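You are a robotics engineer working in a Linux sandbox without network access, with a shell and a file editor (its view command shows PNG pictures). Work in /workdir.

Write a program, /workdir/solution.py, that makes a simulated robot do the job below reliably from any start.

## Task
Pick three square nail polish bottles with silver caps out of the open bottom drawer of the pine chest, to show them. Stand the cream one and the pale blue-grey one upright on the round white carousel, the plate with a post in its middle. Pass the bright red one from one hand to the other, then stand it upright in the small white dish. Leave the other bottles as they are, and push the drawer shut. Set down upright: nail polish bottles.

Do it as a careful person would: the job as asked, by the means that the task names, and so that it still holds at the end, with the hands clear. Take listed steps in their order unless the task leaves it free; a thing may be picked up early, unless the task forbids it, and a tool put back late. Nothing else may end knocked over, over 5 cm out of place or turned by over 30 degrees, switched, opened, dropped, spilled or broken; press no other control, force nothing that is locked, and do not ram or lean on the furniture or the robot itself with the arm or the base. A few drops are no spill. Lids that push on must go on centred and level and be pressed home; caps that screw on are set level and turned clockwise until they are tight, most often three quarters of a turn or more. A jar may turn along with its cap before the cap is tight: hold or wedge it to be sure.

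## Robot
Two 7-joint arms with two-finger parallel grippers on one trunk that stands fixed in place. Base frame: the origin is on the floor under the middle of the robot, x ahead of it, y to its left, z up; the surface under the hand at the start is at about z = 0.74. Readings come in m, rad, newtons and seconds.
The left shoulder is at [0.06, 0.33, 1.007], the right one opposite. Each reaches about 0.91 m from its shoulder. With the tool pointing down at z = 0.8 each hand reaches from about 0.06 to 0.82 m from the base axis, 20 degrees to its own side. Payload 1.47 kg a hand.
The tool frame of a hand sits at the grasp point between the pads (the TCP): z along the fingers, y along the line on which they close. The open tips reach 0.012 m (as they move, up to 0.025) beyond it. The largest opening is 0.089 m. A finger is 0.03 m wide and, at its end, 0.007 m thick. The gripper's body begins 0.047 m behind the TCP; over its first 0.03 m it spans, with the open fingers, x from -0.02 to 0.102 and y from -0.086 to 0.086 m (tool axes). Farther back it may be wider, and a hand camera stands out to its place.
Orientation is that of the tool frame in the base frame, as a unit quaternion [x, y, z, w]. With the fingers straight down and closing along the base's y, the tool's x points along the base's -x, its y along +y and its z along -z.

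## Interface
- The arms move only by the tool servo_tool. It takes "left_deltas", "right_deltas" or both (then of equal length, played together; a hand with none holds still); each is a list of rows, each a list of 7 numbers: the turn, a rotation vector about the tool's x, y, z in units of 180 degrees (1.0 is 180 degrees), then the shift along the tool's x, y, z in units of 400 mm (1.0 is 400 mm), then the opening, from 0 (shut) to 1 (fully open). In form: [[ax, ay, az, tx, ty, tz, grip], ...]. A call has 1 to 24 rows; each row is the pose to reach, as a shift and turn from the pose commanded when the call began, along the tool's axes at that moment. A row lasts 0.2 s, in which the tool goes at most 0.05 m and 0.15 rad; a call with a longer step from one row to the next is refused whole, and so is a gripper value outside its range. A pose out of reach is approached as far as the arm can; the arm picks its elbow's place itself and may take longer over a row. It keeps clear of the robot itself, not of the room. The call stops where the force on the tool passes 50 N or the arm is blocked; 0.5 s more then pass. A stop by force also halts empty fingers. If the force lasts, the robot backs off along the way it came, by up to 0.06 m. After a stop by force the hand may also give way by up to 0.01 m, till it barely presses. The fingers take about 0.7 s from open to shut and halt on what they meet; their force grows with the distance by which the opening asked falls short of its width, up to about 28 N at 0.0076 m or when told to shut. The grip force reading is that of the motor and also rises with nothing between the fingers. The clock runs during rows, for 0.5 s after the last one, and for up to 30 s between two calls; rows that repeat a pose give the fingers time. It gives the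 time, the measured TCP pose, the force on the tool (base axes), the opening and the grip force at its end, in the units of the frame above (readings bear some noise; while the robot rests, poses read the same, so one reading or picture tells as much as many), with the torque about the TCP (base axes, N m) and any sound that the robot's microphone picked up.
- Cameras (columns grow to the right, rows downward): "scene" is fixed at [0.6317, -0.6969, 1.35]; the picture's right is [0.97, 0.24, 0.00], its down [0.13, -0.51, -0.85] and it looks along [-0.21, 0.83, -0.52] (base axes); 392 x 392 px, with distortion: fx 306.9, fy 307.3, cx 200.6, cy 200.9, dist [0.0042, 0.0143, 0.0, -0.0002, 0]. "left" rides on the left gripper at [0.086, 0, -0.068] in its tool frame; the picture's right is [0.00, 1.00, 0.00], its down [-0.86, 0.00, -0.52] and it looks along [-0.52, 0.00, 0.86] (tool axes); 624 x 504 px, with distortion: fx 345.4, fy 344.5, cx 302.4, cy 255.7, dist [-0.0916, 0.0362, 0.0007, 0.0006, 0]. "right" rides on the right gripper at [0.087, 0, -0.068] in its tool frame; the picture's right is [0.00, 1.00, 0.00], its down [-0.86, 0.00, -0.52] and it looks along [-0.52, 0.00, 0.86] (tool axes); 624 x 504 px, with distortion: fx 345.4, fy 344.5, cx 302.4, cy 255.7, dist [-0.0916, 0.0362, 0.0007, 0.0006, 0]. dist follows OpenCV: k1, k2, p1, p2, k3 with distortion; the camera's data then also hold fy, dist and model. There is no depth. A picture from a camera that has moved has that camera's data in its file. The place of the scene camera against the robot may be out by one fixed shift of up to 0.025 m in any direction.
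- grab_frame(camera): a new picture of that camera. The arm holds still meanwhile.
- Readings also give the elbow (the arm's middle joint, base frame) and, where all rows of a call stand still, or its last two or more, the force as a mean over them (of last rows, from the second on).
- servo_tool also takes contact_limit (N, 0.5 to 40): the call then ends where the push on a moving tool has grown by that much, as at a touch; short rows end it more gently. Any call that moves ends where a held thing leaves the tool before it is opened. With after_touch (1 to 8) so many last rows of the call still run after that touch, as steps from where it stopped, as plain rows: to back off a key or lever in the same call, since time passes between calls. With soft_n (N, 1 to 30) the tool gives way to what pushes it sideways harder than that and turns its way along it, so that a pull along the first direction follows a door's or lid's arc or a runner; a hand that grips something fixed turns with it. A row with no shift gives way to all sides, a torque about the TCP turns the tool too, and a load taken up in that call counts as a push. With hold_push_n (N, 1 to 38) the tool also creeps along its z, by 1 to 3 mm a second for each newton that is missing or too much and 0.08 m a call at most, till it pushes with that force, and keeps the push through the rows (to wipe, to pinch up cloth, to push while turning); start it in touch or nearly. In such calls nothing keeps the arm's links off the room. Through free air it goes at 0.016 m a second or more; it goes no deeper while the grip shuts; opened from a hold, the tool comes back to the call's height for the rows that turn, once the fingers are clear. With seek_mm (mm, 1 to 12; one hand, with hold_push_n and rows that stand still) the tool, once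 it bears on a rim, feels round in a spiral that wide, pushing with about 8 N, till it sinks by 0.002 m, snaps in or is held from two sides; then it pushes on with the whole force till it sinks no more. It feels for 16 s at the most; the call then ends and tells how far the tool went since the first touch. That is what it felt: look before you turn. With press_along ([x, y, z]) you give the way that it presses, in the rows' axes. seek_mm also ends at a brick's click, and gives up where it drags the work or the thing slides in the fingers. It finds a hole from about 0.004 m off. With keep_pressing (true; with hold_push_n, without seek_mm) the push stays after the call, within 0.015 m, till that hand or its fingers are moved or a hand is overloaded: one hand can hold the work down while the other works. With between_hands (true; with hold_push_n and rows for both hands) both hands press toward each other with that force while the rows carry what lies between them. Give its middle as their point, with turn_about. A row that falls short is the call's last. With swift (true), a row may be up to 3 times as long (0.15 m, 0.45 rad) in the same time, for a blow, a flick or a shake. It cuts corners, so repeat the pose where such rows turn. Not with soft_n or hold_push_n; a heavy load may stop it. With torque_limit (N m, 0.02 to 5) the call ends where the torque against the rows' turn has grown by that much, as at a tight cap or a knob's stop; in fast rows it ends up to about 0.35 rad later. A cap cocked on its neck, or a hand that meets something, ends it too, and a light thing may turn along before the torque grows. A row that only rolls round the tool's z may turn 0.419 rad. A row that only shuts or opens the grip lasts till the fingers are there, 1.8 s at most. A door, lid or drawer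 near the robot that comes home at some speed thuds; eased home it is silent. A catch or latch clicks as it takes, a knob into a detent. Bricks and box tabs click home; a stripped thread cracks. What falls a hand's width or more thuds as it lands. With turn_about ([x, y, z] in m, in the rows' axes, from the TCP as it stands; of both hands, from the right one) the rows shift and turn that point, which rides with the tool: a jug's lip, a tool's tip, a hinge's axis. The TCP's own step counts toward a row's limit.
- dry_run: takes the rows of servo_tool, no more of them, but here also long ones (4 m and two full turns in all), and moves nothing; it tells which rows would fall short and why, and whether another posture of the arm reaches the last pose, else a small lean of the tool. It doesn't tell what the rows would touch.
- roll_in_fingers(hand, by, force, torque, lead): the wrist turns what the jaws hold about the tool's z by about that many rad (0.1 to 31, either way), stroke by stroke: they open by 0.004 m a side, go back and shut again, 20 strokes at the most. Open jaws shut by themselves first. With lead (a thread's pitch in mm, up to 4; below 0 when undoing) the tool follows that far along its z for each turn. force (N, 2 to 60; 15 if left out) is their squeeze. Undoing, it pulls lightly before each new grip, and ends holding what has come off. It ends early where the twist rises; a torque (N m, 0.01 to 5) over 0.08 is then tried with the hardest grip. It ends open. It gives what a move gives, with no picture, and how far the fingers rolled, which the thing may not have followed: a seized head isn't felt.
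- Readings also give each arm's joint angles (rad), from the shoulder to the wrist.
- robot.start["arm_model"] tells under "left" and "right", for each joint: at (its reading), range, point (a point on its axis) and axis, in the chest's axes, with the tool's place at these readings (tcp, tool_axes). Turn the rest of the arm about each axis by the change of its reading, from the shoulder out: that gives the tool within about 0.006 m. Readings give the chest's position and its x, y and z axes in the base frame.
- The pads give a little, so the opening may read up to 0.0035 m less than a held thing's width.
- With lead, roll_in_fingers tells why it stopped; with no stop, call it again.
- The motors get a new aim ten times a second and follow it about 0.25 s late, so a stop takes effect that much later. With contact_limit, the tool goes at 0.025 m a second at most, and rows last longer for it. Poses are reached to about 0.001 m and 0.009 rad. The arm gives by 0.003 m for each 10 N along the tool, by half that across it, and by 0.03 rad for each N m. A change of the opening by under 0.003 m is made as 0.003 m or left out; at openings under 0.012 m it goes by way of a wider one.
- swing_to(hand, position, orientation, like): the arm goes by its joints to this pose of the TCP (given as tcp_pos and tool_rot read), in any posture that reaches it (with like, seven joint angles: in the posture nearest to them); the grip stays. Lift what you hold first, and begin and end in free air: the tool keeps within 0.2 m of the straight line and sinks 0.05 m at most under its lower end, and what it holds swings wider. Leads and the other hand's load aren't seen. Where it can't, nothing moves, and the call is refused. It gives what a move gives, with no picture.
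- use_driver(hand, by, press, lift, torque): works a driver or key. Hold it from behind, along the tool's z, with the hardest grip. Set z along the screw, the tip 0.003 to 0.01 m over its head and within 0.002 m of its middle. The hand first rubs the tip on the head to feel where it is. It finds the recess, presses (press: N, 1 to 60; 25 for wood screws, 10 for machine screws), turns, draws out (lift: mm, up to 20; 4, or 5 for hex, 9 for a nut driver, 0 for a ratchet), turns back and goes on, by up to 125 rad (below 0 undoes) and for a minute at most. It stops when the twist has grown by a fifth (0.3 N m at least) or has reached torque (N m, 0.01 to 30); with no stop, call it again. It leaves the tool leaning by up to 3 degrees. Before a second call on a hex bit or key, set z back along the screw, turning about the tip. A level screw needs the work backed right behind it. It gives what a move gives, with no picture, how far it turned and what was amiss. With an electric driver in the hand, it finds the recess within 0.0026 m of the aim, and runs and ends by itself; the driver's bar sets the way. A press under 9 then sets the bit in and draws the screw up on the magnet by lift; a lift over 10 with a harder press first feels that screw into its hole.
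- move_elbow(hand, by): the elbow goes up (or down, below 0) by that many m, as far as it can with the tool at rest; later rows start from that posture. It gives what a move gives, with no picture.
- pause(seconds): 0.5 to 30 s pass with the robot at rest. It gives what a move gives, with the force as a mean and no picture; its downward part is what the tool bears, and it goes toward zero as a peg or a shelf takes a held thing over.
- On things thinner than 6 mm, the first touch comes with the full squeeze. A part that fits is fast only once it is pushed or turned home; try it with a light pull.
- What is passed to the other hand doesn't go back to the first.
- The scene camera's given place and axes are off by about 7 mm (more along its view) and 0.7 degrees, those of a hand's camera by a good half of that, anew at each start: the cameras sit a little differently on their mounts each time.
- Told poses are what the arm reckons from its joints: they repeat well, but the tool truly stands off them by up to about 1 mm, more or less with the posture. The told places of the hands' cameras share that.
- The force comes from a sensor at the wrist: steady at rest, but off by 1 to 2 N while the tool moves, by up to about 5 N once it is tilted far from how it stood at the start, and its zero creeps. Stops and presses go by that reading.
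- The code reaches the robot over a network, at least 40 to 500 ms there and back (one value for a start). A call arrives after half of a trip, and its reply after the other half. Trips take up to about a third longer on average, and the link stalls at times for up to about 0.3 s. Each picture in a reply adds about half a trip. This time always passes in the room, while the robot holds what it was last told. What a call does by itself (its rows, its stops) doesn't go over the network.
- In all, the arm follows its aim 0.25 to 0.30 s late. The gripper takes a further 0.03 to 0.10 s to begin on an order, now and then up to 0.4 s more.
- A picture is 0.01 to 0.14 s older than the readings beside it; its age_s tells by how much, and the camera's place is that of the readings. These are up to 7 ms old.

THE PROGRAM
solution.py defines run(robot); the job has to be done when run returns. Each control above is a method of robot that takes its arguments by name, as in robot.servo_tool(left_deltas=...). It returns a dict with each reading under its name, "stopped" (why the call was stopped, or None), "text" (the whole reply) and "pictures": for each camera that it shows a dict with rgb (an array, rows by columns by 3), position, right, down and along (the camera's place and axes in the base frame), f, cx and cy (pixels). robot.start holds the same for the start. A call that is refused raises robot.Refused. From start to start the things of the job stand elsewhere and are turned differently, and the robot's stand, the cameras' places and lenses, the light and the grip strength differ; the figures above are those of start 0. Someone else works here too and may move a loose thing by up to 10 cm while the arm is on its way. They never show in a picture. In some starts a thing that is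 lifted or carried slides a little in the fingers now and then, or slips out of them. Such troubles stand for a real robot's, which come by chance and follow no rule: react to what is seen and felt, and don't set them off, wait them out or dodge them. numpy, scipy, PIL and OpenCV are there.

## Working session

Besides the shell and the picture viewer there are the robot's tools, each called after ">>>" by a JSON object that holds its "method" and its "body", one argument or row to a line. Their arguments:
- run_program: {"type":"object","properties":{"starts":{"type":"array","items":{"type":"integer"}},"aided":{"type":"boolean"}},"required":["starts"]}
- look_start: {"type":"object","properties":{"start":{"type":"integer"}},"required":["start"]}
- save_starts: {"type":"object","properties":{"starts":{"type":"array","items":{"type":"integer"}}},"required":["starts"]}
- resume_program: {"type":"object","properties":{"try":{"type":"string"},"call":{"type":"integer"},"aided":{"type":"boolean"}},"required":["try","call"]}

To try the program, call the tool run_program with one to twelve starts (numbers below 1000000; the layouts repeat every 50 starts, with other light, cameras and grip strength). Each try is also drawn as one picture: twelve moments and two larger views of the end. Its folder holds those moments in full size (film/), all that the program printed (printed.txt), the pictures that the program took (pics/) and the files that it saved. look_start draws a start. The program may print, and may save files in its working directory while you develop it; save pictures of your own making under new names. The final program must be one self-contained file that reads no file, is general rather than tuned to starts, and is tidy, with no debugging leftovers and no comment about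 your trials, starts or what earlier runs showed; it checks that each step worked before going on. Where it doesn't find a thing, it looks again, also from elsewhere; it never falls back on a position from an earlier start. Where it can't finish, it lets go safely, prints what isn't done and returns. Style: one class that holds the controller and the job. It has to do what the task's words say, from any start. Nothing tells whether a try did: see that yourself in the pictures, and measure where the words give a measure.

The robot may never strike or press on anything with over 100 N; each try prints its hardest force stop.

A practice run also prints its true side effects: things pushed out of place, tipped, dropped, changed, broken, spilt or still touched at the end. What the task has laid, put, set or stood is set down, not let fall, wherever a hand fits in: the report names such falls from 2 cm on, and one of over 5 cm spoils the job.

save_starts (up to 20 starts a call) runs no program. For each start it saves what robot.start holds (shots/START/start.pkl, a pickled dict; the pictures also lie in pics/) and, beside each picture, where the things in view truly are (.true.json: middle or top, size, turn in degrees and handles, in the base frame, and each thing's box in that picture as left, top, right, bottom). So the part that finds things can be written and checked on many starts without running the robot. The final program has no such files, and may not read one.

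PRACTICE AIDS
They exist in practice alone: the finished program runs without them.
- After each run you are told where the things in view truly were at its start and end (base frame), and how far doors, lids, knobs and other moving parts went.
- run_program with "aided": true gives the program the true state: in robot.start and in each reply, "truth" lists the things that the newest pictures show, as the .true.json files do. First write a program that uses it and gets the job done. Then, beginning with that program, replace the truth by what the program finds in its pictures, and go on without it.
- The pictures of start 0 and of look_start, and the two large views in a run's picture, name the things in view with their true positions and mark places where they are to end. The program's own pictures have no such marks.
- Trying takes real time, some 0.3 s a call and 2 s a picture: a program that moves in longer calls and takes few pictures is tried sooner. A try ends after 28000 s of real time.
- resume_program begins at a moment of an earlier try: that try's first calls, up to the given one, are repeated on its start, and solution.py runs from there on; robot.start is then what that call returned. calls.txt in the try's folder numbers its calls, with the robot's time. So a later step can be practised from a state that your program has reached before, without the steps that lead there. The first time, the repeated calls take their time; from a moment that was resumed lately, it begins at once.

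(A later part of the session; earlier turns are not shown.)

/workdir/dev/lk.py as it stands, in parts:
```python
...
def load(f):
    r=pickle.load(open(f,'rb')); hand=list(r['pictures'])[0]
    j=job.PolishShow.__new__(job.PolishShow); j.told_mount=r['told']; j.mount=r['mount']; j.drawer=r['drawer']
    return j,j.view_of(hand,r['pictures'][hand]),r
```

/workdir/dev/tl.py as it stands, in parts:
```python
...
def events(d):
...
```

```bash
cd /workdir; grep -H heard runs/01[012]_start*/log.txt | cut -c1-200; python3 - <<'E'
import glob,re,collections,numpy as np
Q=collections.defaultdict(list)
for d in sorted(glob.glob('runs/01[012]_start*'), key=lambda s:int(s.split('start')[1])%50):
    for l in open(d+'/log.txt'):
        m=re.match(r'\s*\S+ (\S+) ([lr]) (\[.*?\]) F .* q (\[.*?\])',l)
        if not m: continue
        Q[m[1],m[2]].append(eval(m[4]))
for k,v in Q.items():
    v=np.array(v); print('%-28s'%k[0],k[1],len(v),' '.join('%4.1f..%4.1f'%(a,b) for a,b in zip(v.min(0),v.max(0))))
import pickle
s=pickle.load(open('runs/012_start101/start.pkl','rb'))
for h in ('left','right'): print([j['range'] for j in s['arm_model'][h]['joints']] if 'joints' in s['arm_model'][h] else s['arm_model'][h])
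E
```

```text
runs/010_start19/log.txt:192.3 push/shut_drawer l [0.8025, 0.0642, 0.9006] F [-3.8, 0.6, -0.1] w 0.0 TOUCH q [-2.5, -0.8, 2.8, 1.4, -0.6, 0.1, -2.1] ['heard: thud']
runs/011_start67/log.txt:182.1 push/shut_drawer l [0.7534, 0.1136, 0.9028] F [-5.3, 1.1, 1.6] w 0.0 TOUCH q [-2.4, -0.7, 2.6, 1.7, -0.8, -0.0, -1.9] ['heard: thud']
runs/011_start8/log.txt:207.0 push/shut_drawer l [0.7528, 0.0586, 0.9011] F [-3.6, -0.5, 0.9] w 0.0 TOUCH q [-2.4, -0.7, 2.6, 1.6, -0.7, 0.1, -1.9] ['heard: thud']
runs/012_start102/log.txt:196.8 push/shut_drawer l [0.7529, 0.0637, 0.9015] F [-4.3, 1.5, 2.7] w 0.0 TOUCH q [-2.4, -0.7, 2.6, 1.7, -0.7, 0.1, -2.0] ['heard: thud']
runs/012_start104/log.txt:383.9 push/shut_drawer l [0.7529, -0.0411, 0.9031] F [-5.8, 2.0, 1.6] w 0.0 TOUCH q [0.0, 1.0, 0.9, 1.3, -1.7, 0.8, -1.6] ['heard: thud']
jaws/wake                    r 30  0.3.. 1.4 -0.6.. 0.1 -0.8.. 0.3  1.5.. 2.1 -0.4..-0.0  1.3.. 1.6 -2.6..-2.3
wake/survey                  r 60  0.5.. 0.5 -0.2..-0.2 -0.2..-0.1  2.0.. 2.0  0.1.. 0.1  1.8.. 1.8 -2.8..-2.8
jaws/wake                    l 30  0.5.. 1.7 -1.0..-0.3 -0.9..-0.1  1.8.. 2.2 -0.6..-0.0  1.4.. 1.9 -2.8..-2.3
wake/survey                  l 60  0.5.. 0.6 -0.2..-0.2 -0.3..-0.2  2.0.. 2.0  0.2.. 0.2  1.8.. 1.8 -2.7..-2.6
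park/survey                  r 30  0.5.. 0.5 -0.7..-0.7 -0.2..-0.1  2.4.. 2.4 -0.1..-0.1  1.4.. 1.4 -2.9..-2.9
find_drawer/survey           l 30  0.7.. 0.8 -0.3..-0.3  0.1.. 0.1  1.9.. 2.0 -0.1..-0.1  1.3.. 1.4 -2.3..-2.3
find_bottle/show             l 100  0.3.. 0.7  0.3.. 0.9 -0.1.. 0.3  0.7.. 1.6 -0.4..-0.0  0.7.. 1.4 -2.9..-2.3
pick/show                    l 93  0.3.. 0.5  0.2.. 1.0 -0.1.. 0.2  0.7.. 1.7 -0.5..-0.1  0.6.. 1.1 -2.9..-2.4
jaws/reach_round             l 66  0.3.. 0.5  0.4.. 0.7 -0.2..-0.0  1.2.. 1.8 -0.3..-0.0  0.6.. 0.8 -2.9..-2.5
reach_round/pick             l 201  0.2.. 0.5  0.4.. 1.0 -0.2.. 0.2  0.9.. 1.8 -0.5..-0.0  0.4.. 0.9 -2.9..-2.3
jaws/pick                    l 104  0.2.. 0.5  0.5.. 1.0 -0.2.. 0.2  1.0.. 1.8 -0.5..-0.0  0.4.. 0.9 -2.9..-2.3
hover/bring                  l 35  0.5.. 0.8 -0.7.. 0.1  0.0.. 0.2  2.0.. 2.8 -0.6..-0.3  0.8.. 1.6 -1.4..-0.8
touch_down/show              l 22  0.5.. 0.8 -0.5.. 0.2  0.0.. 0.2  2.2.. 2.8 -0.7..-0.4  0.8.. 1.1 -1.2..-0.8
jaws/touch_down              l 60  0.2.. 0.8 -0.6.. 0.2 -0.1.. 0.3  2.3.. 3.1 -0.7..-0.4  0.7.. 1.0 -1.3..-0.8
rise/show                    l 11  0.5.. 0.8 -0.6..-0.0  0.0.. 0.2  2.1.. 2.6 -0.5..-0.3  1.1.. 1.3 -1.3..-1.0
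hand_over/show               l 18  0.5.. 0.7 -0.4..-0.2  0.3.. 0.5  2.3.. 2.5 -0.1.. 0.1  0.4.. 0.7 -3.1..-2.9
hand_over/show               r 12  0.4.. 0.5  0.1.. 0.2 -0.3..-0.2  2.1.. 2.3  0.8.. 0.8  1.4.. 1.6 -2.6..-2.5
jaws/hand_over               r 54  0.5.. 0.5  0.1.. 0.2 -0.3..-0.2  2.3.. 2.3  0.8.. 0.8  1.4.. 1.4 -2.6..-2.5
jaws/hand_over               l 30  0.5.. 0.7 -0.2..-0.2  0.3.. 0.5  2.5.. 2.5 -0.1..-0.0  0.4.. 0.4 -2.9..-2.9
park/hand_over               l 30  0.2.. 0.4 -0.7..-0.7  0.0.. 0.0  2.4.. 2.4 -0.1..-0.0  1.4.. 1.4 -2.7..-2.6
hover/bring                  r 19 -0.2.. 0.7 -0.9.. 0.3 -0.9..-0.1  2.3.. 3.0  0.7.. 1.5  0.9.. 1.3 -2.7..-1.7
rise/bring                   r 3  0.0.. 0.6 -0.9..-0.2 -0.4..-0.1  2.4.. 2.8  0.7.. 1.1  1.1.. 1.3 -2.0..-1.8
find_plate/bring             r 3  0.5.. 0.6 -0.1..-0.1 -0.3..-0.2  1.9.. 1.9  0.1.. 0.1  1.8.. 1.8 -2.8..-2.8
touch_down/show              r 12  0.1.. 0.7 -0.2.. 0.4 -1.0..-0.1  2.3.. 2.9  0.9.. 1.5  1.0.. 1.1 -2.9..-2.6
jaws/touch_down              r 30  0.1.. 0.8 -0.3.. 0.4 -1.7..-0.1  2.3.. 3.1  0.9.. 3.0  0.6.. 1.0 -3.1..-2.6
rise/show                    r 5 -0.3.. 0.6 -0.8..-0.1 -0.6..-0.1  2.4.. 2.9  0.5.. 1.1  1.1.. 1.2 -2.2..-2.0
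park/shut_drawer             r 7  0.5.. 0.5 -0.7..-0.7 -0.2..-0.1  2.4.. 2.4 -0.1..-0.1  1.4.. 1.4 -2.9..-2.9
shut_drawer                  l 120 -2.4..-0.0 -1.3.. 0.9  0.5.. 2.6  1.2.. 2.8 -1.9..-0.4 -0.8.. 0.9 -2.3..-0.4
push/shut_drawer             l 180 -2.6.. 0.1 -1.4.. 1.0  0.7.. 2.8  0.5.. 2.8 -1.9..-0.4 -0.9.. 0.9 -2.2.. 0.1
park                         l 30 -2.3..-0.1 -0.8.. 1.0  0.3.. 2.8  2.0.. 2.4 -2.5.. 0.2 -1.5.. 1.7 -2.9..-0.4
park                         r 30  0.5.. 0.7 -0.7..-0.7 -0.3..-0.1  2.4.. 2.4 -0.2..-0.1  1.4.. 1.4 -2.9..-2.8
find_bottle/show_on_carousel l 200  0.2.. 0.7  0.2.. 0.8 -0.2.. 0.2  0.8.. 1.8 -0.3..-0.0  0.7.. 1.4 -3.0..-2.4
pick/show_on_carousel        l 198  0.1.. 0.6  0.1.. 0.9 -0.2.. 0.1  0.8.. 1.8 -0.3..-0.0  0.6.. 1.0 -2.9..-2.5
bring/show_on_carousel       l 96  0.2.. 0.9 -0.9.. 0.1  0.0.. 0.3  2.0.. 3.0 -0.6..-0.3  0.8.. 1.5 -1.6..-0.8
touch_down/show_on_carousel  l 98  0.2.. 0.8 -0.8.. 0.1  0.0.. 0.3  2.2.. 3.0 -0.6..-0.3  0.7.. 1.1 -1.5..-0.8
rise/find_bottle             l 57  0.3.. 0.8 -0.9.. 0.8 -0.1.. 0.2  1.0.. 2.8 -0.5..-0.1  0.7.. 1.3 -2.7..-1.0
find_bottle/show_in_dish     l 96  0.1.. 0.6  0.2.. 0.8  0.0.. 0.3  0.8.. 1.8 -0.4..-0.1  0.7.. 1.4 -2.9..-2.3
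pick/show_in_dish            l 96  0.2.. 0.5  0.3.. 1.0  0.0.. 0.2  0.8.. 1.7 -0.4..-0.1  0.6.. 1.1 -2.8..-2.4
hand_over/show_in_dish       l 72  0.5.. 0.7 -0.4..-0.2  0.3.. 0.5  2.2.. 2.5 -0.1.. 0.1  0.4.. 0.7 -3.0..-2.9
hand_over/show_in_dish       r 48  0.4.. 0.5  0.1.. 0.2 -0.3..-0.2  2.1.. 2.3  0.7.. 0.8  1.4.. 1.6 -2.5..-2.5
bring/show_in_dish           r 48 -0.4.. 0.7 -0.9.. 0.3 -0.9.. 0.1  2.3.. 3.1  0.4.. 3.0  0.2.. 1.3 -3.1..-2.1
touch_down/show_in_dish      r 60 -0.3.. 0.8 -0.4.. 0.4 -1.0..-0.1  2.3.. 3.1  0.5.. 3.0  0.5.. 1.1 -3.1..-2.5
rise/park                    r 24 -0.6.. 0.6 -0.9..-0.1 -0.7.. 0.3  2.3.. 2.9  0.3.. 2.6  0.1.. 1.6 -2.5..-2.0
park/show_in_dish            r 29  0.4.. 0.7 -0.7..-0.7 -0.3..-0.1  2.4.. 2.4 -0.2..-0.0  1.4.. 1.4 -2.9..-2.6
rise/bring                   l 1  0.5.. 0.5 -0.7..-0.7  0.1.. 0.1  2.5.. 2.5 -0.4..-0.4  1.4.. 1.4 -1.4..-1.4
find_plate/bring             l 1  0.8.. 0.8 -0.2..-0.2 -0.5..-0.5  2.0.. 2.0  0.2.. 0.2  1.8.. 1.8 -2.6..-2.6
hover/put_aside              l 2  0.2.. 0.3 -0.9..-0.7 -0.1..-0.0  2.6.. 3.0 -0.6..-0.5  0.9.. 1.5 -1.5..-1.2
touch_down/put_aside         l 2  0.2.. 0.3 -0.8..-0.6 -0.1..-0.1  3.0.. 3.1 -0.7..-0.6  0.8.. 1.0 -1.3..-1.1
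rise/put_aside               l 1  0.3.. 0.3 -0.9..-0.9 -0.1..-0.1  2.8.. 2.8 -0.5..-0.5  1.3.. 1.3 -1.4..-1.4
rise/put_aside               r 2 -0.4.. 0.5 -0.8..-0.1 -0.8..-0.2  2.1.. 2.8  0.4.. 0.8  1.3.. 1.6 -2.3..-2.0
hover/put_aside              r 2 -0.4.. 0.2 -1.0..-0.3 -1.2..-0.6  2.8.. 2.9  0.5.. 0.8  0.9.. 1.3 -2.6..-1.8
touch_down/put_aside         r 2  0.1.. 0.7 -0.3..-0.3 -1.7..-1.3  2.9.. 2.9  0.6.. 0.9  0.8.. 1.0 -2.8..-2.6
find_plate/survey            r 1  0.5.. 0.5 -0.1..-0.1 -0.2..-0.2  1.9.. 1.9  0.1.. 0.1  1.8.. 1.8 -2.8..-2.8
{'at': [1.41267, -0.96883, -0.68225, 2.10504, -0.57055, 1.83609, -2.32949], 'range': [[-3.05433, 3.05433], [-2.02458, 2.05949], [-3.05433, 3.05433], [-0.05236, 3.15905], [-3.05433, 3.05433], [-1.65806, 3.10669], [-3.05433, 3.05433]], 'point': [[0.06, 0.33, 0.0], [0.06, 0.33, 0.0], [0.022, 0.5685, 0.1659], [0.0583, 0.5509, 0.1995], [0.3035, 0.3514, 0.3523], [0.3035, 0.3514, 0.3523], [0.3558, 0.2962, 0.2554]], 'axis': [[0.0, 0.0, -1.0], [0.9875, 0.1574, 0.0], [0.1297, -0.814, -0.5663], [0.7103, 0.4748, -0.5197], [-0.6615, 0.7026, -0.2623], [0.7277, 0.6859, 0.0017], [-0.0013, -0.0012, 1.0]], 'slides': [False, False, False, False, False, False, False], 'tcp': [0.356, 0.2964, 0.1056], 'tool_axes': [[-1.0, 0.0029, -0.0013], [0.0029, 1.0, 0.0012], [0.0013, 0.0012, -1.0]]}
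{'at': [0.84526, -0.28623, -0.18291, 2.05425, -0.04869, 1.37043, -2.46301], 'range': [[-3.05433, 3.05433], [-2.02458, 2.05949], [-3.05433, 3.05433], [-0.05236, 3.15905], [-3.05433, 3.05433], [-1.65806, 3.10669], [-3.05433, 3.05433]], 'point': [[0.06, -0.33, 0.0], [0.06, -0.33, 0.0], [0.0051, -0.3919, 0.2811], [0.0451, -0.3612, 0.2957], [0.3206, -0.1435, 0.3029], [0.3206, -0.1435, 0.3029], [0.3794, -0.0956, 0.2059]], 'axis': [[0.0, 0.0, 1.0], [-0.7482, 0.6635, 0.0], [-0.1873, -0.2113, 0.9593], [-0.62, 0.783, 0.0514], [0.7617, 0.6162, -0.2001], [-0.6284, 0.7779, 0.0037], [-0.0032, 0.0022, -1.0]], 'slides': [False, False, False, False, False, False, False], 'tcp': [0.3789, -0.0952, 0.0561], 'tool_axes': [[-1.0, -0.0009, 0.0032], [-0.0009, 1.0, 0.0022], [-0.0032, 0.0022, -1.0]]}
```

```bash
cd /workdir; grep -h "ring\|spot_collar" runs/012_start*/log.txt | awk '{$1=$1};1' | cut -c1-70 | sort | awk 'NR%2==0' | column -c 200; grep -H "reach_round.*TOUCH" runs/01[012]*/log.txt | cut -c1-150; cat dev/fault.py
```

```text
runs/012_start104/log.txt: 63.4 reach_round/pick l [0.7153, 0.0254, 0.9095] F [-0.9, -0.1, 0.3] w 0.024 TOUCH q [0.5, 0.7, -0.0, 1.4, -0.3, 0.7, -2.5]
def FAULT(job, spy):
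    dish = [t for t in spy.start['truth'] if t['name'] == 'trinket dish'][0]['centre']
    key = {(352, -157): 'dish+', (344, 52): 'dish-', (335, 29): 'car', (342, -75): 'aside', (342, -138): 'drop', (339, -314): 'dishy'}.get((round(dish[0] * 1000), round(dish[1] * 1000)))
    print('fault', key, file=spy.f, flush=True)
    s0 = job.survey
    def survey():
        s0()
        if key == 'dish+': job.place['dish'] = job.place['dish'] + [0.06, -0.07, 0]
        if key == 'dish-': job.place['dish'] = job.place['dish'] + [-0.01, -0.02, 0]
        if key == 'dishy': job.place['dish'] = job.place['dish'] + [-0.03, 0.09, 0]
        if key == 'car': job.place['carousel'] = job.place['carousel'] + [0.02, 0.05, 0]
    job.survey = survey
    if key == 'aside':
        b0 = job.bring
        def bring(colour, *a):
            if colour != 'blue-grey': raise RuntimeError('injected')
            b0(colour, *a)
        job.bring = bring
    if key == 'drop':
        g0 = job.go; n = {}
        def go(hand, pose, step=0.03):
            if step == 0.008 and job.load['left'] is not None and n.setdefault(len(job.goal), 0) < 2:
                n[len(job.goal)] += 1
                g0(hand, job.raised(job.aim[hand], 0.015 * n[len(job.goal)] + 0.015), step); job.load[hand] = None; job.jaws(hand, 0.0235)
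                raise RuntimeError('injected drop')
            g0(hand, pose, step)
        job.go = gobash: column: command not found
```

```bash
cd /workdir; ls shots | tr '\n' ' '; echo; python3 - <<'E'
import glob,json,pickle
for d in sorted(glob.glob('shots/*'),key=lambda s:int(s.split('/')[-1]) ):
    T={}
    for f in glob.glob(d+'/**/*.true.json',recursive=True):
        j=json.load(open(f)); L=j if isinstance(j,list) else j.get('things',j)
        for t in L:
            if t['name'] in('trinket dish','carousel plate','bottom drawer'): T[t['name']]=(t.get('centre') or t.get('top'),t.get('turn'))
    print(d,T)
E
for d in runs/01[012]_start*; do echo -n "$d "; grep "touch_down.* r " $d/log.txt | tail -1 | cut -c1-220 | sed 's/F \[.*\] w/w/'; done
```

```text
0 1 10 11 12 13 14 15 16 17 18 19 2 3 4 5 6 7 8 9 
shots/0 {'trinket dish': ([0.352, -0.157, 0.752], None), 'bottom drawer': ([0.743, -0.048, 0.831], None), 'carousel plate': ([0.41, 0.15, 0.767], None)}
shots/1 {'trinket dish': ([0.344, 0.052, 0.752], None), 'bottom drawer': ([0.743, 0.052, 0.831], None)}
shots/2 {'trinket dish': ([0.335, 0.029, 0.752], None), 'bottom drawer': ([0.693, 0.002, 0.831], None)}
shots/3 {'trinket dish': ([0.342, -0.075, 0.752], None), 'bottom drawer': ([0.693, 0.002, 0.831], None), 'carousel plate': ([0.36, 0.2, 0.767], None)}
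shots/4 {'trinket dish': ([0.342, -0.138, 0.752], None), 'bottom drawer': ([0.693, -0.098, 0.831], None), 'carousel plate': ([0.36, 0.1, 0.767], None)}
shots/5 {'trinket dish': ([0.375, 0.002, 0.752], None), 'bottom drawer': ([0.743, 0.052, 0.831], None), 'carousel plate': ([0.41, 0.25, 0.767], None)}
shots/6 {'trinket dish': ([0.416, -0.047, 0.752], None), 'bottom drawer': ([0.693, 0.002, 0.831], None), 'carousel plate': ([0.36, 0.2, 0.767], None)}
shots/7 {'trinket dish': ([0.339, -0.314, 0.752], None), 'bottom drawer': ([0.693, 0.002, 0.831], None), 'carousel plate': ([0.36, 0.2, 0.767], None)}
shots/8 {'trinket dish': ([0.305, -0.364, 0.752], None), 'bottom drawer': ([0.693, 0.002, 0.831], None), 'carousel plate': ([0.36, 0.2, 0.767], None)}
shots/9 {'trinket dish': ([0.4, -0.261, 0.752], None), 'bottom drawer': ([0.693, 0.002, 0.831], None), 'carousel plate': ([0.36, 0.2, 0.767], None)}
shots/10 {'trinket dish': ([0.457, -0.027, 0.752], None), 'bottom drawer': ([0.693, 0.052, 0.831], None)}
shots/11 {'trinket dish': ([0.338, 0.041, 0.752], None), 'bottom drawer': ([0.693, 0.052, 0.831], None)}
shots/12 {'trinket dish': ([0.268, 0.015, 0.752], None), 'bottom drawer': ([0.693, 0.002, 0.831], None), 'carousel plate': ([0.36, 0.2, 0.767], None)}
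shots/13 {'trinket dish': ([0.257, -0.219, 0.752], None), 'bottom drawer': ([0.693, -0.048, 0.831], None)}
shots/14 {'trinket dish': ([0.249, -0.298, 0.752], None), 'bottom drawer': ([0.693, 0.103, 0.831], None)}
shots/15 {'trinket dish': ([0.4, 0.01, 0.752], None), 'bottom drawer': ([0.693, 0.002, 0.831], None), 'carousel plate': ([0.36, 0.2, 0.767], None)}
shots/16 {'trinket dish': ([0.354, 0.02, 0.752], None), 'bottom drawer': ([0.693, 0.053, 0.831], None), 'carousel plate': ([0.36, 0.25, 0.767], None)}
shots/17 {'trinket dish': ([0.413, -0.116, 0.752], None), 'bottom drawer': ([0.693, 0.053, 0.831], None), 'carousel plate': ([0.36, 0.25, 0.767], None)}
shots/18 {'trinket dish': ([0.338, -0.106, 0.752], None), 'bottom drawer': ([0.693, 0.052, 0.831], None)}
shots/19 {'trinket dish': ([0.488, -0.086, 0.752], None), 'bottom drawer': ([0.743, 0.002, 0.831], None), 'carousel plate': ([0.41, 0.2, 0.767], None)}
runs/010_start0 175.3 touch_down/show_in_dish r [0.3505, -0.2159, 0.8133] w 0.0515  q [0.3, 0.0, -0.5, 2.7, 1.2, 1.1, -2.7] 
runs/010_start1 152.7 touch_down/show_in_dish r [0.3631, -0.0061, 0.8185] w 0.0514  q [0.6, 0.3, -0.2, 2.4, 1.4, 1.0, -2.6] 
runs/010_start10 187.6 touch_down/show_in_dish r [0.4118, -0.07, 0.8181] w 0.0516  q [0.8, 0.0, -0.2, 2.7, 3.0, 0.5, -3.1] 
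runs/010_start14 150.2 touch_down/show_in_dish r [0.2286, -0.3526, 0.8151] w 0.0508  q [-0.2, -0.4, -0.9, 3.0, 0.5, 1.1, -2.6] 
runs/010_start18 146.1 touch_down/show_in_dish r [0.3459, -0.1653, 0.8162] w 0.0517  q [0.4, 0.1, -0.4, 2.7, 1.2, 1.1, -2.7] 
runs/010_start19 157.5 touch_down/show_in_dish r [0.4483, -0.1268, 0.817] w 0.0515  q [0.5, 0.1, -0.1, 2.7, 2.4, 0.6, -2.8] 
runs/010_start2 157.5 touch_down/show_in_dish r [0.355, -0.0304, 0.8153] w 0.0515  q [0.5, 0.2, -0.1, 2.5, 1.3, 1.0, -2.6] 
runs/010_start3 149.7 touch_down/show_in_dish r [0.3514, -0.1352, 0.815] w 0.0515  q [0.4, 0.1, -0.3, 2.6, 1.3, 1.1, -2.7] 
runs/010_start4 161.1 touch_down/show_in_dish r [0.3404, -0.198, 0.8169] w 0.0515  q [0.3, -0.0, -0.4, 2.8, 1.2, 1.0, -2.7] 
runs/010_start5 146.9 touch_down/show_in_dish r [0.3942, -0.0521, 0.8149] w 0.0507  q [0.5, 0.3, -0.2, 2.3, 1.3, 1.1, -2.6] 
runs/010_start6 148.2 touch_down/show_in_dish r [0.3928, -0.0982, 0.8184] w 0.0517  q [0.5, 0.0, -0.2, 2.7, 2.0, 0.8, -2.7] 
runs/010_start7 154.3 touch_down/show_in_dish r [0.3107, -0.3656, 0.814] w 0.0508  q [-0.0, -0.2, -0.9, 2.9, 1.0, 1.0, -2.7] 
runs/011_start108 205.9 touch_down/show_in_dish r [0.2647, -0.4092, 0.8271] w 0.0511  q [-0.3, -0.4, -1.0, 3.0, 0.6, 1.0, -2.5] 
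runs/011_start111 160.4 touch_down/show_in_dish r [0.3556, -0.016, 0.815] w 0.0509  q [0.6, 0.2, -0.1, 2.4, 1.3, 1.0, -2.6] 
runs/011_start117 149.5 touch_down/show_in_dish r [0.4001, -0.1787, 0.8156] w 0.0516  q [0.3, 0.1, -0.4, 2.7, 1.5, 1.0, -2.6] 
runs/011_start17 161.8 touch_down/show_in_dish r [0.4042, -0.1757, 0.8201] w 0.0514  q [0.3, 0.1, -0.3, 2.7, 1.4, 1.0, -2.6] 
runs/011_start50 173.7 touch_down/show_in_dish r [0.3507, -0.2155, 0.8146] w 0.0517  q [0.3, 0.0, -0.5, 2.7, 1.2, 1.1, -2.7] 
runs/011_start51 144.9 touch_down/show_in_dish r [0.3634, -0.0037, 0.8135] w 0.0517  q [0.6, 0.3, -0.2, 2.4, 1.4, 1.0, -2.6] 
runs/011_start52 171.0 touch_down/show_in_dish r [0.3569, -0.0274, 0.8139] w 0.0515  q [0.5, 0.2, -0.1, 2.4, 1.3, 1.0, -2.6] 
runs/011_start53 154.7 touch_down/show_in_dish r [0.35, -0.1353, 0.8188] w 0.0515  q [0.4, 0.1, -0.3, 2.6, 1.2, 1.1, -2.7] 
runs/011_start58 149.8 touch_down/show_in_dish r [0.2657, -0.4087, 0.8151] w 0.0507  q [-0.2, -0.3, -1.0, 3.0, 0.7, 1.0, -2.6] 
runs/011_start61 157.2 touch_down/show_in_dish r [0.3586, -0.0131, 0.8147] w 0.0522  q [0.6, 0.3, -0.2, 2.4, 1.4, 1.0, -2.6] 
runs/011_start67 148.5 touch_down/show_in_dish r [0.3924, -0.1734, 0.8145] w 0.0508  q [0.4, -0.0, -0.3, 2.8, 1.7, 0.9, -2.7] 
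runs/011_start8 170.6 touch_down/show_in_dish r [0.2681, -0.4105, 0.8157] w 0.0516  q [-0.2, -0.3, -1.0, 2.9, 0.7, 1.0, -2.6] 
runs/012_start100 183.6 touch_down/show r [0.3507, -0.2186, 0.8275] w 0.0512  q [0.3, -0.0, -0.5, 2.7, 1.1, 1.1, -2.6] 
runs/012_start101 194.1 touch_down/show r [0.3639, -0.0048, 0.8149] w 0.0515  q [0.6, 0.3, -0.1, 2.4, 1.4, 1.0, -2.6] 
runs/012_start102 164.6 touch_down/show r [0.3537, -0.0251, 0.8146] w 0.0514  q [0.5, 0.2, -0.1, 2.4, 1.3, 1.0, -2.6] 
runs/012_start103 205.3 touch_down/put_aside r [0.2641, -0.4286, 0.8094] w 0.0515  q [0.1, -0.3, -1.3, 2.9, 0.6, 1.0, -2.6] 
runs/012_start104 348.4 touch_down/show r [0.3406, -0.1974, 0.8157] w 0.0516  q [0.3, -0.0, -0.4, 2.8, 1.2, 1.0, -2.7] 
runs/012_start107 206.4 touch_down/show r [0.309, -0.3652, 0.8173] w 0.0516  q [0.1, -0.2, -1.0, 2.9, 0.9, 1.0, -2.6] 
```

```bash
cd /workdir; grep -h " ring \|spot_collar" runs/012_start*/log.txt | awk '{$1=$1};1' | cut -c1-60 | sort | paste - - -
```

```text
ring 0.0535 [(0.4, [0.0, 2.0, 0.0])]	ring 0.0535 [(0.43, [1.0, -0.0, 0.0])]	ring 0.0535 [(0.47, [-1.0, 3.0, 0.0])]
ring 0.0535 [(0.55, [1.0, 1.0, 0.0])]	ring 0.0535 [(0.57, [1.0, 0.0, 0.0])]	ring 0.0535 [(0.57, [1.0, 1.0, 0.0])]
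ring 0.0535 [(0.6, [1.0, 1.0, 0.0])]	ring 0.0535 [(0.62, [2.0, -1.0, 0.0])]	ring 0.0535 [(0.64, [1.0, 2.0, 0.0])]
ring 0.0535 [(0.68, [-0.0, 2.0, 0.0])]	ring 0.0535 []	ring 0.0535 []
ring 0.0535 []	ring 0.084 [(0.15, [7.0, 7.0, 0.0])]	ring 0.084 [(0.64, [-2.0, -7.0, 0.0])]
ring 0.084 [(0.66, [3.0, -6.0, 0.0])]	ring 0.084 [(0.73, [-2.0, -4.0, 0.0])]	ring 0.084 [(0.73, [-5.0, -4.0, 0.0])]
ring 0.084 [(0.77, [-2.0, -6.0, 0.0])]	ring 0.084 [(0.77, [-4.0, -3.0, 0.0])]	ring 0.084 [(0.79, [-5.0, -2.0, 0.0])]
ring 0.084 [(0.83, [1.0, -7.0, 0.0])]	ring 0.084 [(0.86, [-1.0, -5.0, 0.0])]	ring 0.084 [(0.87, [-0.0, -6.0, 0.0])]
ring 0.084 [(0.9, [-5.0, -1.0, 0.0])]	ring 0.084 [(0.93, [-1.0, -2.0, 0.0])]	ring 0.084 [(0.93, [-4.0, -4.0, 0.0])]
ring 0.084 [(0.93, [-5.0, -2.0, 0.0])]	ring 0.084 [(0.96, [-2.0, -6.0, 0.0])]	ring 0.084 [(0.97, [-0.0, -2.0, 0.0])]
ring 0.084 [(0.99, [-3.0, -0.0, 0.0])]	ring 0.084 [(1.0, [1.0, -5.0, 0.0])]	ring 0.084 [(1.0, [2.0, -3.0, 0.0])]
ring 0.084 [(1.02, [-2.0, -3.0, 0.0])]	ring 0.084 [(1.02, [-2.0, -3.0, 0.0])]	ring 0.084 [(1.04, [-2.0, -0.0, 0.0])]
ring 0.084 [(1.04, [-2.0, -5.0, 0.0])]	ring 0.084 [(1.05, [-2.0, -3.0, 0.0])]	ring 0.084 [(1.06, [0.0, -5.0, 0.0])]
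ring 0.084 [(1.09, [-1.0, -5.0, 0.0])]	ring 0.084 [(1.09, [-4.0, -1.0, 0.0])]	ring 0.084 [(1.1, [-1.0, -7.0, 0.0])]
ring 0.084 [(1.1, [-2.0, -5.0, 0.0])]	ring 0.084 [(1.1, [-2.0, -7.0, 0.0])]	ring 0.084 [(1.11, [2.0, -2.0, 0.0])]
ring 0.084 [(1.21, [-3.0, -5.0, 0.0])]	ring 0.084 [(1.23, [-4.0, -3.0, 0.0])]	spot_collar [-0.001, -0.001, 0.0]
spot_collar [-0.001, -0.002, 0.0]	spot_collar [-0.001, -0.002, 0.0]	spot_collar [-0.001, 0.0, 0.0]
spot_collar [-0.001, 0.001, 0.0]	spot_collar [0.0, -0.002, 0.0]	spot_collar [0.0, -0.004, 0.0]
spot_collar [0.0, 0.0, -0.002]	spot_collar [0.0, 0.0, -0.008]	spot_collar [0.0, 0.0, -0.02]
spot_collar [0.0, 0.0, 0.001]	spot_collar [0.0, 0.0, 0.0]	spot_collar [0.0, 0.0, 0.0]
spot_collar [0.0, 0.0, 0.0]	spot_collar [0.0, 0.002, 0.0]	spot_collar [0.0, 0.006, 0.0]
spot_collar [0.001, 0.0, 0.0]	spot_collar [0.001, 0.002, 0.0]	spot_collar [0.001, 0.002, 0.0]
spot_collar [0.003, 0.004, 0.0]	spot_collar [0.004, 0.005, 0.0]	spot_collar [0.005, 0.006, 0.0]
```

```bash
cd /workdir; grep -H "spot_collar \[0.0, 0.0, -0.0[02]" runs/012_start*/log.txt; python3 dev/tl.py runs/012_start100 | grep " R "; sed -n '/hand_over/,/shut_drawer/p' runs/012_start100/log.txt | cut -c1-150
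```

```text
runs/012_start101/log.txt:     spot_collar [0.0, 0.0, -0.008]
runs/012_start102/log.txt:     spot_collar [0.0, 0.0, -0.002]
runs/012_start104/log.txt:     spot_collar [0.0, 0.0, -0.02]
    36.2 R left [ -3.2 -48.4  64.1] tilt 0 was world [789.  25. 828.]
    39.7 R world [789.  25. 828.] tilt 0 was left [ -3.2 -48.4  64.1]
    80.5 R left [ 25.7 -42.2  46.4] tilt 0 was world [789.  25. 828.]
    83.9 R world [789.  25. 828.] tilt 0 was left [ 25.7 -42.2  46.4]
    124.4 R left [16.4 -0.2 50.8] tilt 0 was world [789.  25. 828.]
    146.7 R right [-0.7  0.4 12.1] tilt 1 was left [16.4 -0.2 50.8]
    161.3 R right [-3.9  0.4 14.7] tilt 0 was right [-0.7  0.4 12.1]
    165.8 R right [-6.1  0.4 15.2] tilt 29 was right [-3.9  0.4 14.7]
    170.5 R right [-6.8 -0.2 16. ] tilt 2 was right [-6.1  0.4 15.2]
    175.3 R right [-10.4  -0.2  16.8] tilt 4 was right [-6.8 -0.2 16. ]
    181.5 R world [ 351. -162.  774.] tilt 0 was right [-10.4  -0.2  16.8]
133.7 hand_over/show l [0.3652, -0.0638, 1.0291] F [0.1, -0.3, -1.2] w 0.0185  q [0.5, -0.3, 0.4, 2.3, 0.1, 0.7, -3.1] 
135.8 hand_over/show l [0.3259, -0.0641, 0.9389] F [0.2, -0.3, -0.4] w 0.0185  q [0.5, -0.2, 0.5, 2.5, 0.0, 0.4, -2.9] 
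  look 28 hand_over
     spot_collar [0.0, 0.0, 0.001]
139.7 hand_over/show r [0.3777, -0.1169, 0.9339] F [-0.2, 0.2, 0.1] w 0.0601  q [0.4, 0.2, -0.3, 2.1, 0.8, 1.6, -2.5] 
143.8 hand_over/show r [0.3363, -0.0763, 0.8946] F [0.2, -0.1, 0.0] w 0.0601  q [0.5, 0.1, -0.2, 2.3, 0.8, 1.4, -2.5] 
145.6 jaws/hand_over r [0.3368, -0.0759, 0.8936] F [0.8, 0.4, 0.0] w 0.0333  q [0.5, 0.1, -0.2, 2.3, 0.8, 1.4, -2.5] 
146.7 jaws/hand_over l [0.3258, -0.0643, 0.9393] F [0.4, 0.2, 0.3] w 0.0399  q [0.5, -0.2, 0.5, 2.5, 0.0, 0.4, -2.9] 
148.8 hand_over/show l [0.3048, -0.0425, 1.0029] F [-0.2, 0.1, 0.1] w 0.0399  q [0.7, -0.4, 0.3, 2.5, 0.1, 0.6, -3.0] 
152.1 park/hand_over l [0.3402, 0.2505, 1.0702] F [0.1, 1.0, -0.3] w 0.0399  q [0.3, -0.7, 0.0, 2.4, -0.0, 1.4, -2.7] 
155.1 hover/bring r [0.4095, -0.2383, 0.9004] F [-0.1, 0.5, -0.8] w 0.0333  q [0.2, -0.2, -0.5, 2.6, 1.1, 1.1, -2.3] 
157.2 hover/bring r [0.4102, -0.2383, 0.8106] F [-0.2, 0.2, -0.4] w 0.0333  q [0.2, 0.1, -0.5, 2.6, 1.3, 1.1, -2.7] 
  look 29 bring
     ring 0.0535 []
161.3 rise/bring r [0.4089, -0.2386, 1.0196] F [-0.1, -0.1, -0.8] w 0.0333  q [0.2, -0.5, -0.4, 2.5, 0.8, 1.2, -2.0] 
     spot_plate None
165.8 find_plate/bring r [0.3597, -0.1995, 1.0493] F [-0.1, -0.1, -0.9] w 0.0333  q [0.6, -0.1, -0.2, 1.9, 0.1, 1.8, -2.8] 
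  look 30 find_plate
     spot_plate [0.3513, -0.1591, 0.764]
170.5 hover/bring r [0.3512, -0.1692, 1.0487] F [0.0, 0.0, -0.8] w 0.0333  q [0.2, -0.6, -0.3, 2.6, 0.8, 1.3, -1.9] 
173.2 hover/bring r [0.3513, -0.1689, 0.9007] F [-0.2, -0.3, -0.7] w 0.0333  q [0.3, -0.3, -0.4, 2.8, 1.1, 1.0, -2.3] 
175.3 hover/bring r [0.3512, -0.1688, 0.8112] F [-0.2, -0.2, -0.5] w 0.0327  q [0.4, 0.0, -0.4, 2.7, 1.3, 1.0, -2.7] 
  look 31 bring
     ring 0.0535 [(0.47, [-1.0, 3.0, 0.0])]
178.0 touch_down/show r [0.351, -0.1686, 0.7935] F [-0.1, -0.4, 0.7] w 0.0327 TOUCH q [0.4, 0.1, -0.4, 2.7, 1.4, 1.0, -2.8] 
179.2 touch_down/show r [0.3509, -0.1687, 0.7935] F [-0.1, -0.3, 0.6] w 0.0327 TOUCH q [0.4, 0.1, -0.4, 2.7, 1.4, 1.0, -2.8] 
180.4 touch_down/show r [0.3509, -0.1687, 0.7935] F [-0.2, -0.3, 0.5] w 0.0327 TOUCH q [0.4, 0.1, -0.4, 2.7, 1.4, 1.0, -2.8] 
181.5 jaws/touch_down r [0.3509, -0.1687, 0.7935] F [-0.2, -0.2, 0.1] w 0.0512  q [0.4, 0.1, -0.4, 2.7, 1.4, 1.0, -2.8] 
183.6 touch_down/show r [0.3507, -0.2186, 0.8275] F [0.1, 0.1, -0.3] w 0.0512  q [0.3, -0.0, -0.5, 2.7, 1.1, 1.1, -2.6] 
  look 32 show
     spot_collar [-0.001, -0.001, 0.0]
     ring 0.0535 [(0.68, [-0.0, 2.0, 0.0])]
186.7 rise/show r [0.3507, -0.2182, 0.9601] F [-0.2, -0.1, 0.0] w 0.0512  q [0.2, -0.5, -0.4, 2.7, 0.8, 1.2, -2.2] 
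191.4 park/shut_drawer r [0.3396, -0.2494, 1.07] F [0.0, 0.2, -0.3] w 0.0512  q [0.5, -0.7, -0.1, 2.4, -0.1, 1.4, -2.9] 
```

```bash
cd /workdir; python3 dev/tl.py runs/012_start104 | grep " R " | tail -12;  python3 dev/tl.py runs/012_start101 | grep " R " | tail -8; tac runs/012_start104/log.txt | sed -n '/park\/shut_drawer/,/find_bottle/p' | tac | cut -c1-150
```

```text
    177.0 R left [ 29.8 -46.1  40.4] tilt 0 was world [739. -25. 828.]
    179.4 R world [739. -25. 828.] tilt 0 was left [ 29.8 -46.1  40.4]
    204.6 R left [ 31.4 -48.3  42.4] tilt 0 was world [739. -25. 828.]
    208.4 R world [739. -25. 828.] tilt 0 was left [ 31.4 -48.3  42.4]
    252.2 R left [17.2  0.2 48.9] tilt 0 was world [739. -25. 828.]
    255.5 R world [739. -25. 828.] tilt 0 was left [17.2  0.2 48.9]
    279.2 R left [18.2  0.9 49.2] tilt 0 was world [739. -25. 828.]
    282.9 R world [738. -25. 828.] tilt 0 was left [18.2  0.9 49.2]
    306.1 R left [17.4  0.3 48.7] tilt 0 was world [738. -25. 828.]
    309.9 R left [26.3  0.2 66.2] tilt 1 was left [17.4  0.3 48.7]
    329.9 R right [ 2.  -0.4 14.8] tilt 0 was left [26.3  0.2 66.2]
    346.1 R world [ 341. -134.  774.] tilt 0 was right [ 2.  -0.4 14.8]
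    87.7 R left [ 28.3 -41.2  44.8] tilt 0 was world [789. 125. 828.]
    91.3 R world [789. 125. 828.] tilt 0 was left [ 28.3 -41.2  44.8]
    134.3 R left [17.  -0.4 49.2] tilt 0 was world [789. 125. 828.]
    138.0 R left [20.  -0.9 56.9] tilt 1 was left [17.  -0.4 49.2]
    157.9 R right [ 0.5 -0.8 11.1] tilt 1 was left [20.  -0.9 56.9]
    176.9 R right [ 0.  -0.5 10.8] tilt 28 was right [ 0.5 -0.8 11.1]
    181.5 R right [-0.7  0.8 10.6] tilt 1 was right [ 0.  -0.5 10.8]
    191.9 R world [344.  50. 774.] tilt 0 was right [-0.7  0.8 10.6]
  look 62 find_bottle
     likeness 0.5673
297.7 pick/show l [0.7317, -0.0257, 0.9652] F [-0.8, -0.3, -0.2] w 0.0259  q [0.4, 0.8, 0.2, 1.0, -0.5, 1.0, -2.4] 
299.5 pick/show l [0.7326, -0.0255, 0.9409] F [-0.5, -0.4, -0.3] w 0.0259  q [0.4, 0.8, 0.2, 1.0, -0.5, 0.9, -2.4] 
  look 63 pick
     spot_label [0.739, -0.0257, 0.876]
     likeness 0.5773
     spot_label [0.7389, -0.0257, 0.876]
     wall_beside (array([0., 1., 0.]), np.float64(0.07469384286506331))
301.2 reach_round/pick l [0.7328, -0.0247, 0.9217] F [-0.6, -0.4, -0.3] w 0.0259  q [0.4, 0.8, 0.2, 1.1, -0.5, 0.9, -2.4] 
  look 64 reach_round
     spot_label [0.7399, -0.0257, 0.876]
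304.9 reach_round/pick l [0.7332, -0.0256, 0.8792] F [-0.5, 0.0, 0.1] w 0.0259  q [0.4, 0.9, 0.2, 1.1, -0.5, 0.8, -2.4] 
306.1 jaws/pick l [0.7333, -0.0254, 0.8795] F [-0.4, -0.6, 0.3] w 0.0184  q [0.4, 0.9, 0.2, 1.1, -0.5, 0.8, -2.4] 
309.9 pick/show l [0.7331, -0.0264, 0.9691] F [-0.6, -0.2, -1.1] w 0.0189  q [0.4, 0.8, 0.2, 1.0, -0.4, 1.0, -2.4] 
312.9 pick/show l [0.6835, -0.026, 1.0336] F [-0.8, -0.4, -1.1] w 0.0189  q [0.5, 0.6, 0.2, 1.1, -0.4, 1.1, -2.4] 
316.3 hand_over/show l [0.3663, -0.0642, 1.026] F [0.4, -0.2, -1.4] w 0.0189  q [0.5, -0.2, 0.4, 2.3, 0.1, 0.7, -3.1] 
318.5 hand_over/show l [0.3259, -0.0645, 0.9361] F [0.4, -0.3, -1.2] w 0.0189  q [0.5, -0.2, 0.5, 2.5, 0.0, 0.4, -2.9] 
  look 65 hand_over
     spot_collar [0.0, 0.0, -0.02]
322.9 hand_over/show r [0.378, -0.1182, 0.9118] F [0.0, 0.2, -0.2] w 0.0599  q [0.4, 0.2, -0.3, 2.1, 0.8, 1.6, -2.5] 
327.1 hand_over/show r [0.3372, -0.0772, 0.872] F [0.3, 0.0, -0.2] w 0.0599  q [0.5, 0.2, -0.2, 2.3, 0.8, 1.4, -2.6] 
328.5 jaws/hand_over r [0.338, -0.0769, 0.872] F [1.3, 0.9, -0.3] w 0.0332  q [0.5, 0.2, -0.2, 2.3, 0.8, 1.4, -2.6] 
329.9 jaws/hand_over l [0.3263, -0.0645, 0.9363] F [0.3, -0.2, -0.6] w 0.0405  q [0.5, -0.2, 0.5, 2.5, 0.0, 0.4, -2.9] 
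332.1 hand_over/show l [0.3057, -0.0435, 0.9998] F [0.5, -0.2, -0.7] w 0.0405  q [0.6, -0.4, 0.4, 2.5, 0.1, 0.6, -3.0] 
335.6 park/hand_over l [0.3412, 0.2505, 1.0703] F [-0.2, -0.2, -0.2] w 0.0405  q [0.3, -0.7, 0.0, 2.4, -0.0, 1.4, -2.7] 
338.7 hover/bring r [0.3413, -0.1484, 0.8999] F [0.4, 0.3, -1.0] w 0.0332  q [0.4, -0.4, -0.3, 2.8, 1.1, 1.0, -2.3] 
341.0 hover/bring r [0.3419, -0.1485, 0.8103] F [0.5, 0.0, -0.9] w 0.0332  q [0.4, 0.0, -0.3, 2.8, 1.4, 1.0, -2.7] 
  look 66 bring
     ring 0.0535 [(0.57, [1.0, 1.0, 0.0])]
344.9 touch_down/show r [0.3414, -0.147, 0.7814] F [0.1, -0.4, -0.1] w 0.0332 TOUCH q [0.4, 0.1, -0.3, 2.7, 1.5, 1.0, -2.8] 
346.1 jaws/touch_down r [0.3406, -0.1476, 0.7815] F [0.4, 0.2, 0.0] w 0.0516  q [0.4, 0.1, -0.3, 2.7, 1.5, 1.0, -2.8] 
348.4 touch_down/show r [0.3406, -0.1974, 0.8157] F [0.3, -0.1, -0.3] w 0.0516  q [0.3, -0.0, -0.4, 2.8, 1.2, 1.0, -2.7] 
  look 67 show
     spot_collar [0.0, 0.006, 0.0]
     ring 0.0535 [(0.57, [1.0, 0.0, 0.0])]
352.1 rise/show r [0.3404, -0.1973, 0.9606] F [0.2, 0.1, -0.4] w 0.0516  q [0.2, -0.5, -0.4, 2.8, 0.8, 1.2, -2.1] 
356.9 park/shut_drawer r [0.3396, -0.2506, 1.0703] F [0.2, -0.1, -0.5] w 0.0516  q [0.5, -0.7, -0.2, 2.4, -0.1, 1.4, -2.9] 
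```

```bash
cd /workdir; python3 - <<'E'
import sys,glob,re,os,numpy as np
sys.path.insert(0,'dev')
from tl import events
for d in sorted(glob.glob('runs/0*_start*')):
    if not os.path.exists(d+'/truthlog.pkl'): continue
    try: ev=events(d)
    except Exception as e: continue
    L={}
    for l in open(d+'/log.txt'):
        m=re.match(r'\s*([\d.]+) (\S+) ([lr]) (\[.*?\])',l)
        if m: L[m[1]]=(m[2],m[4])
    for e in ev:
        odd,t,who,frame,loc,_,tilt,_,was,wloc=e
        if was in('left','right') and abs(wloc[1])<4 and wloc[0]>-12 and (frame==was and np.linalg.norm(loc-wloc)>3 or frame=='world' and odd):
            print(d[5:],t,who,was,wloc,'->',frame,loc,'tilt',tilt,L.get(t))
E
```

```text
008_start11 27.8 C left [17.   0.9 55.6] -> world [720. 171. 827.] tilt 0 None
008_start17 57.8 B left [20.   1.  53.5] -> world [743. 167. 828.] tilt 0 None
008_start8 119.6 R right [ 4.7  1.2 11.1] -> right [3.6 0.5 7.2] tilt 1 None
009_start11 74.4 B left [19.4 -0.2 54.1] -> world [751. 167. 828.] tilt 0 ('pick/show_on_carousel', '[0.7467, 0.1656, 0.9176]')
011_start108 40.9 C left [19.8 -0.7 51.5] -> world [717. 125. 827.] tilt 0 ('pick/show_on_carousel', '[0.7123, 0.1244, 0.915]')
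011_start108 163.2 R left [20.2 -0.4 52.5] -> left [26.6 -0.2 64.3] tilt 1 ('pick/show_in_dish', '[0.735, 0.0752, 0.9685]')
011_start17 122.2 R left [19.7  0.1 54.7] -> left [22.4  0.5 60. ] tilt 0 ('pick/show_in_dish', '[0.7339, 0.1246, 0.9718]')
011_start52 74.5 B left [20.4 -1.4 52.6] -> world [745. 116. 828.] tilt 0 ('pick/show_on_carousel', '[0.7479, 0.1171, 0.9502]')
012_start100 161.3 R right [-0.7  0.4 12.1] -> right [-3.9  0.4 14.7] tilt 0 ('rise/bring', '[0.4089, -0.2386, 1.0196]')
012_start100 175.3 R right [-6.8 -0.2 16. ] -> right [-10.4  -0.2  16.8] tilt 4 ('hover/bring', '[0.3512, -0.1688, 0.8112]')
012_start101 138.0 R left [17.  -0.4 49.2] -> left [20.  -0.9 56.9] tilt 1 ('pick/show', '[0.7831, 0.1248, 0.97]')
012_start103 89.2 B left [18.3 -0.9 46. ] -> world [752. 116. 828.] tilt 0 ('pick/show', '[0.7489, 0.1164, 0.9182]')
012_start103 194.7 R right [ 3.5  0.1 15. ] -> right [ 2.9  0.2 18.4] tilt 2 ('hover/put_aside', '[0.2938, -0.3883, 1.0212]')
012_start104 41.0 C left [19.2  0.2 52.7] -> world [719.  26. 827.] tilt 0 ('pick/show', '[0.7117, 0.0239, 0.9142]')
012_start104 309.9 R left [17.4  0.3 48.7] -> left [26.3  0.2 66.2] tilt 1 ('pick/show', '[0.7331, -0.0264, 0.9691]')
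```

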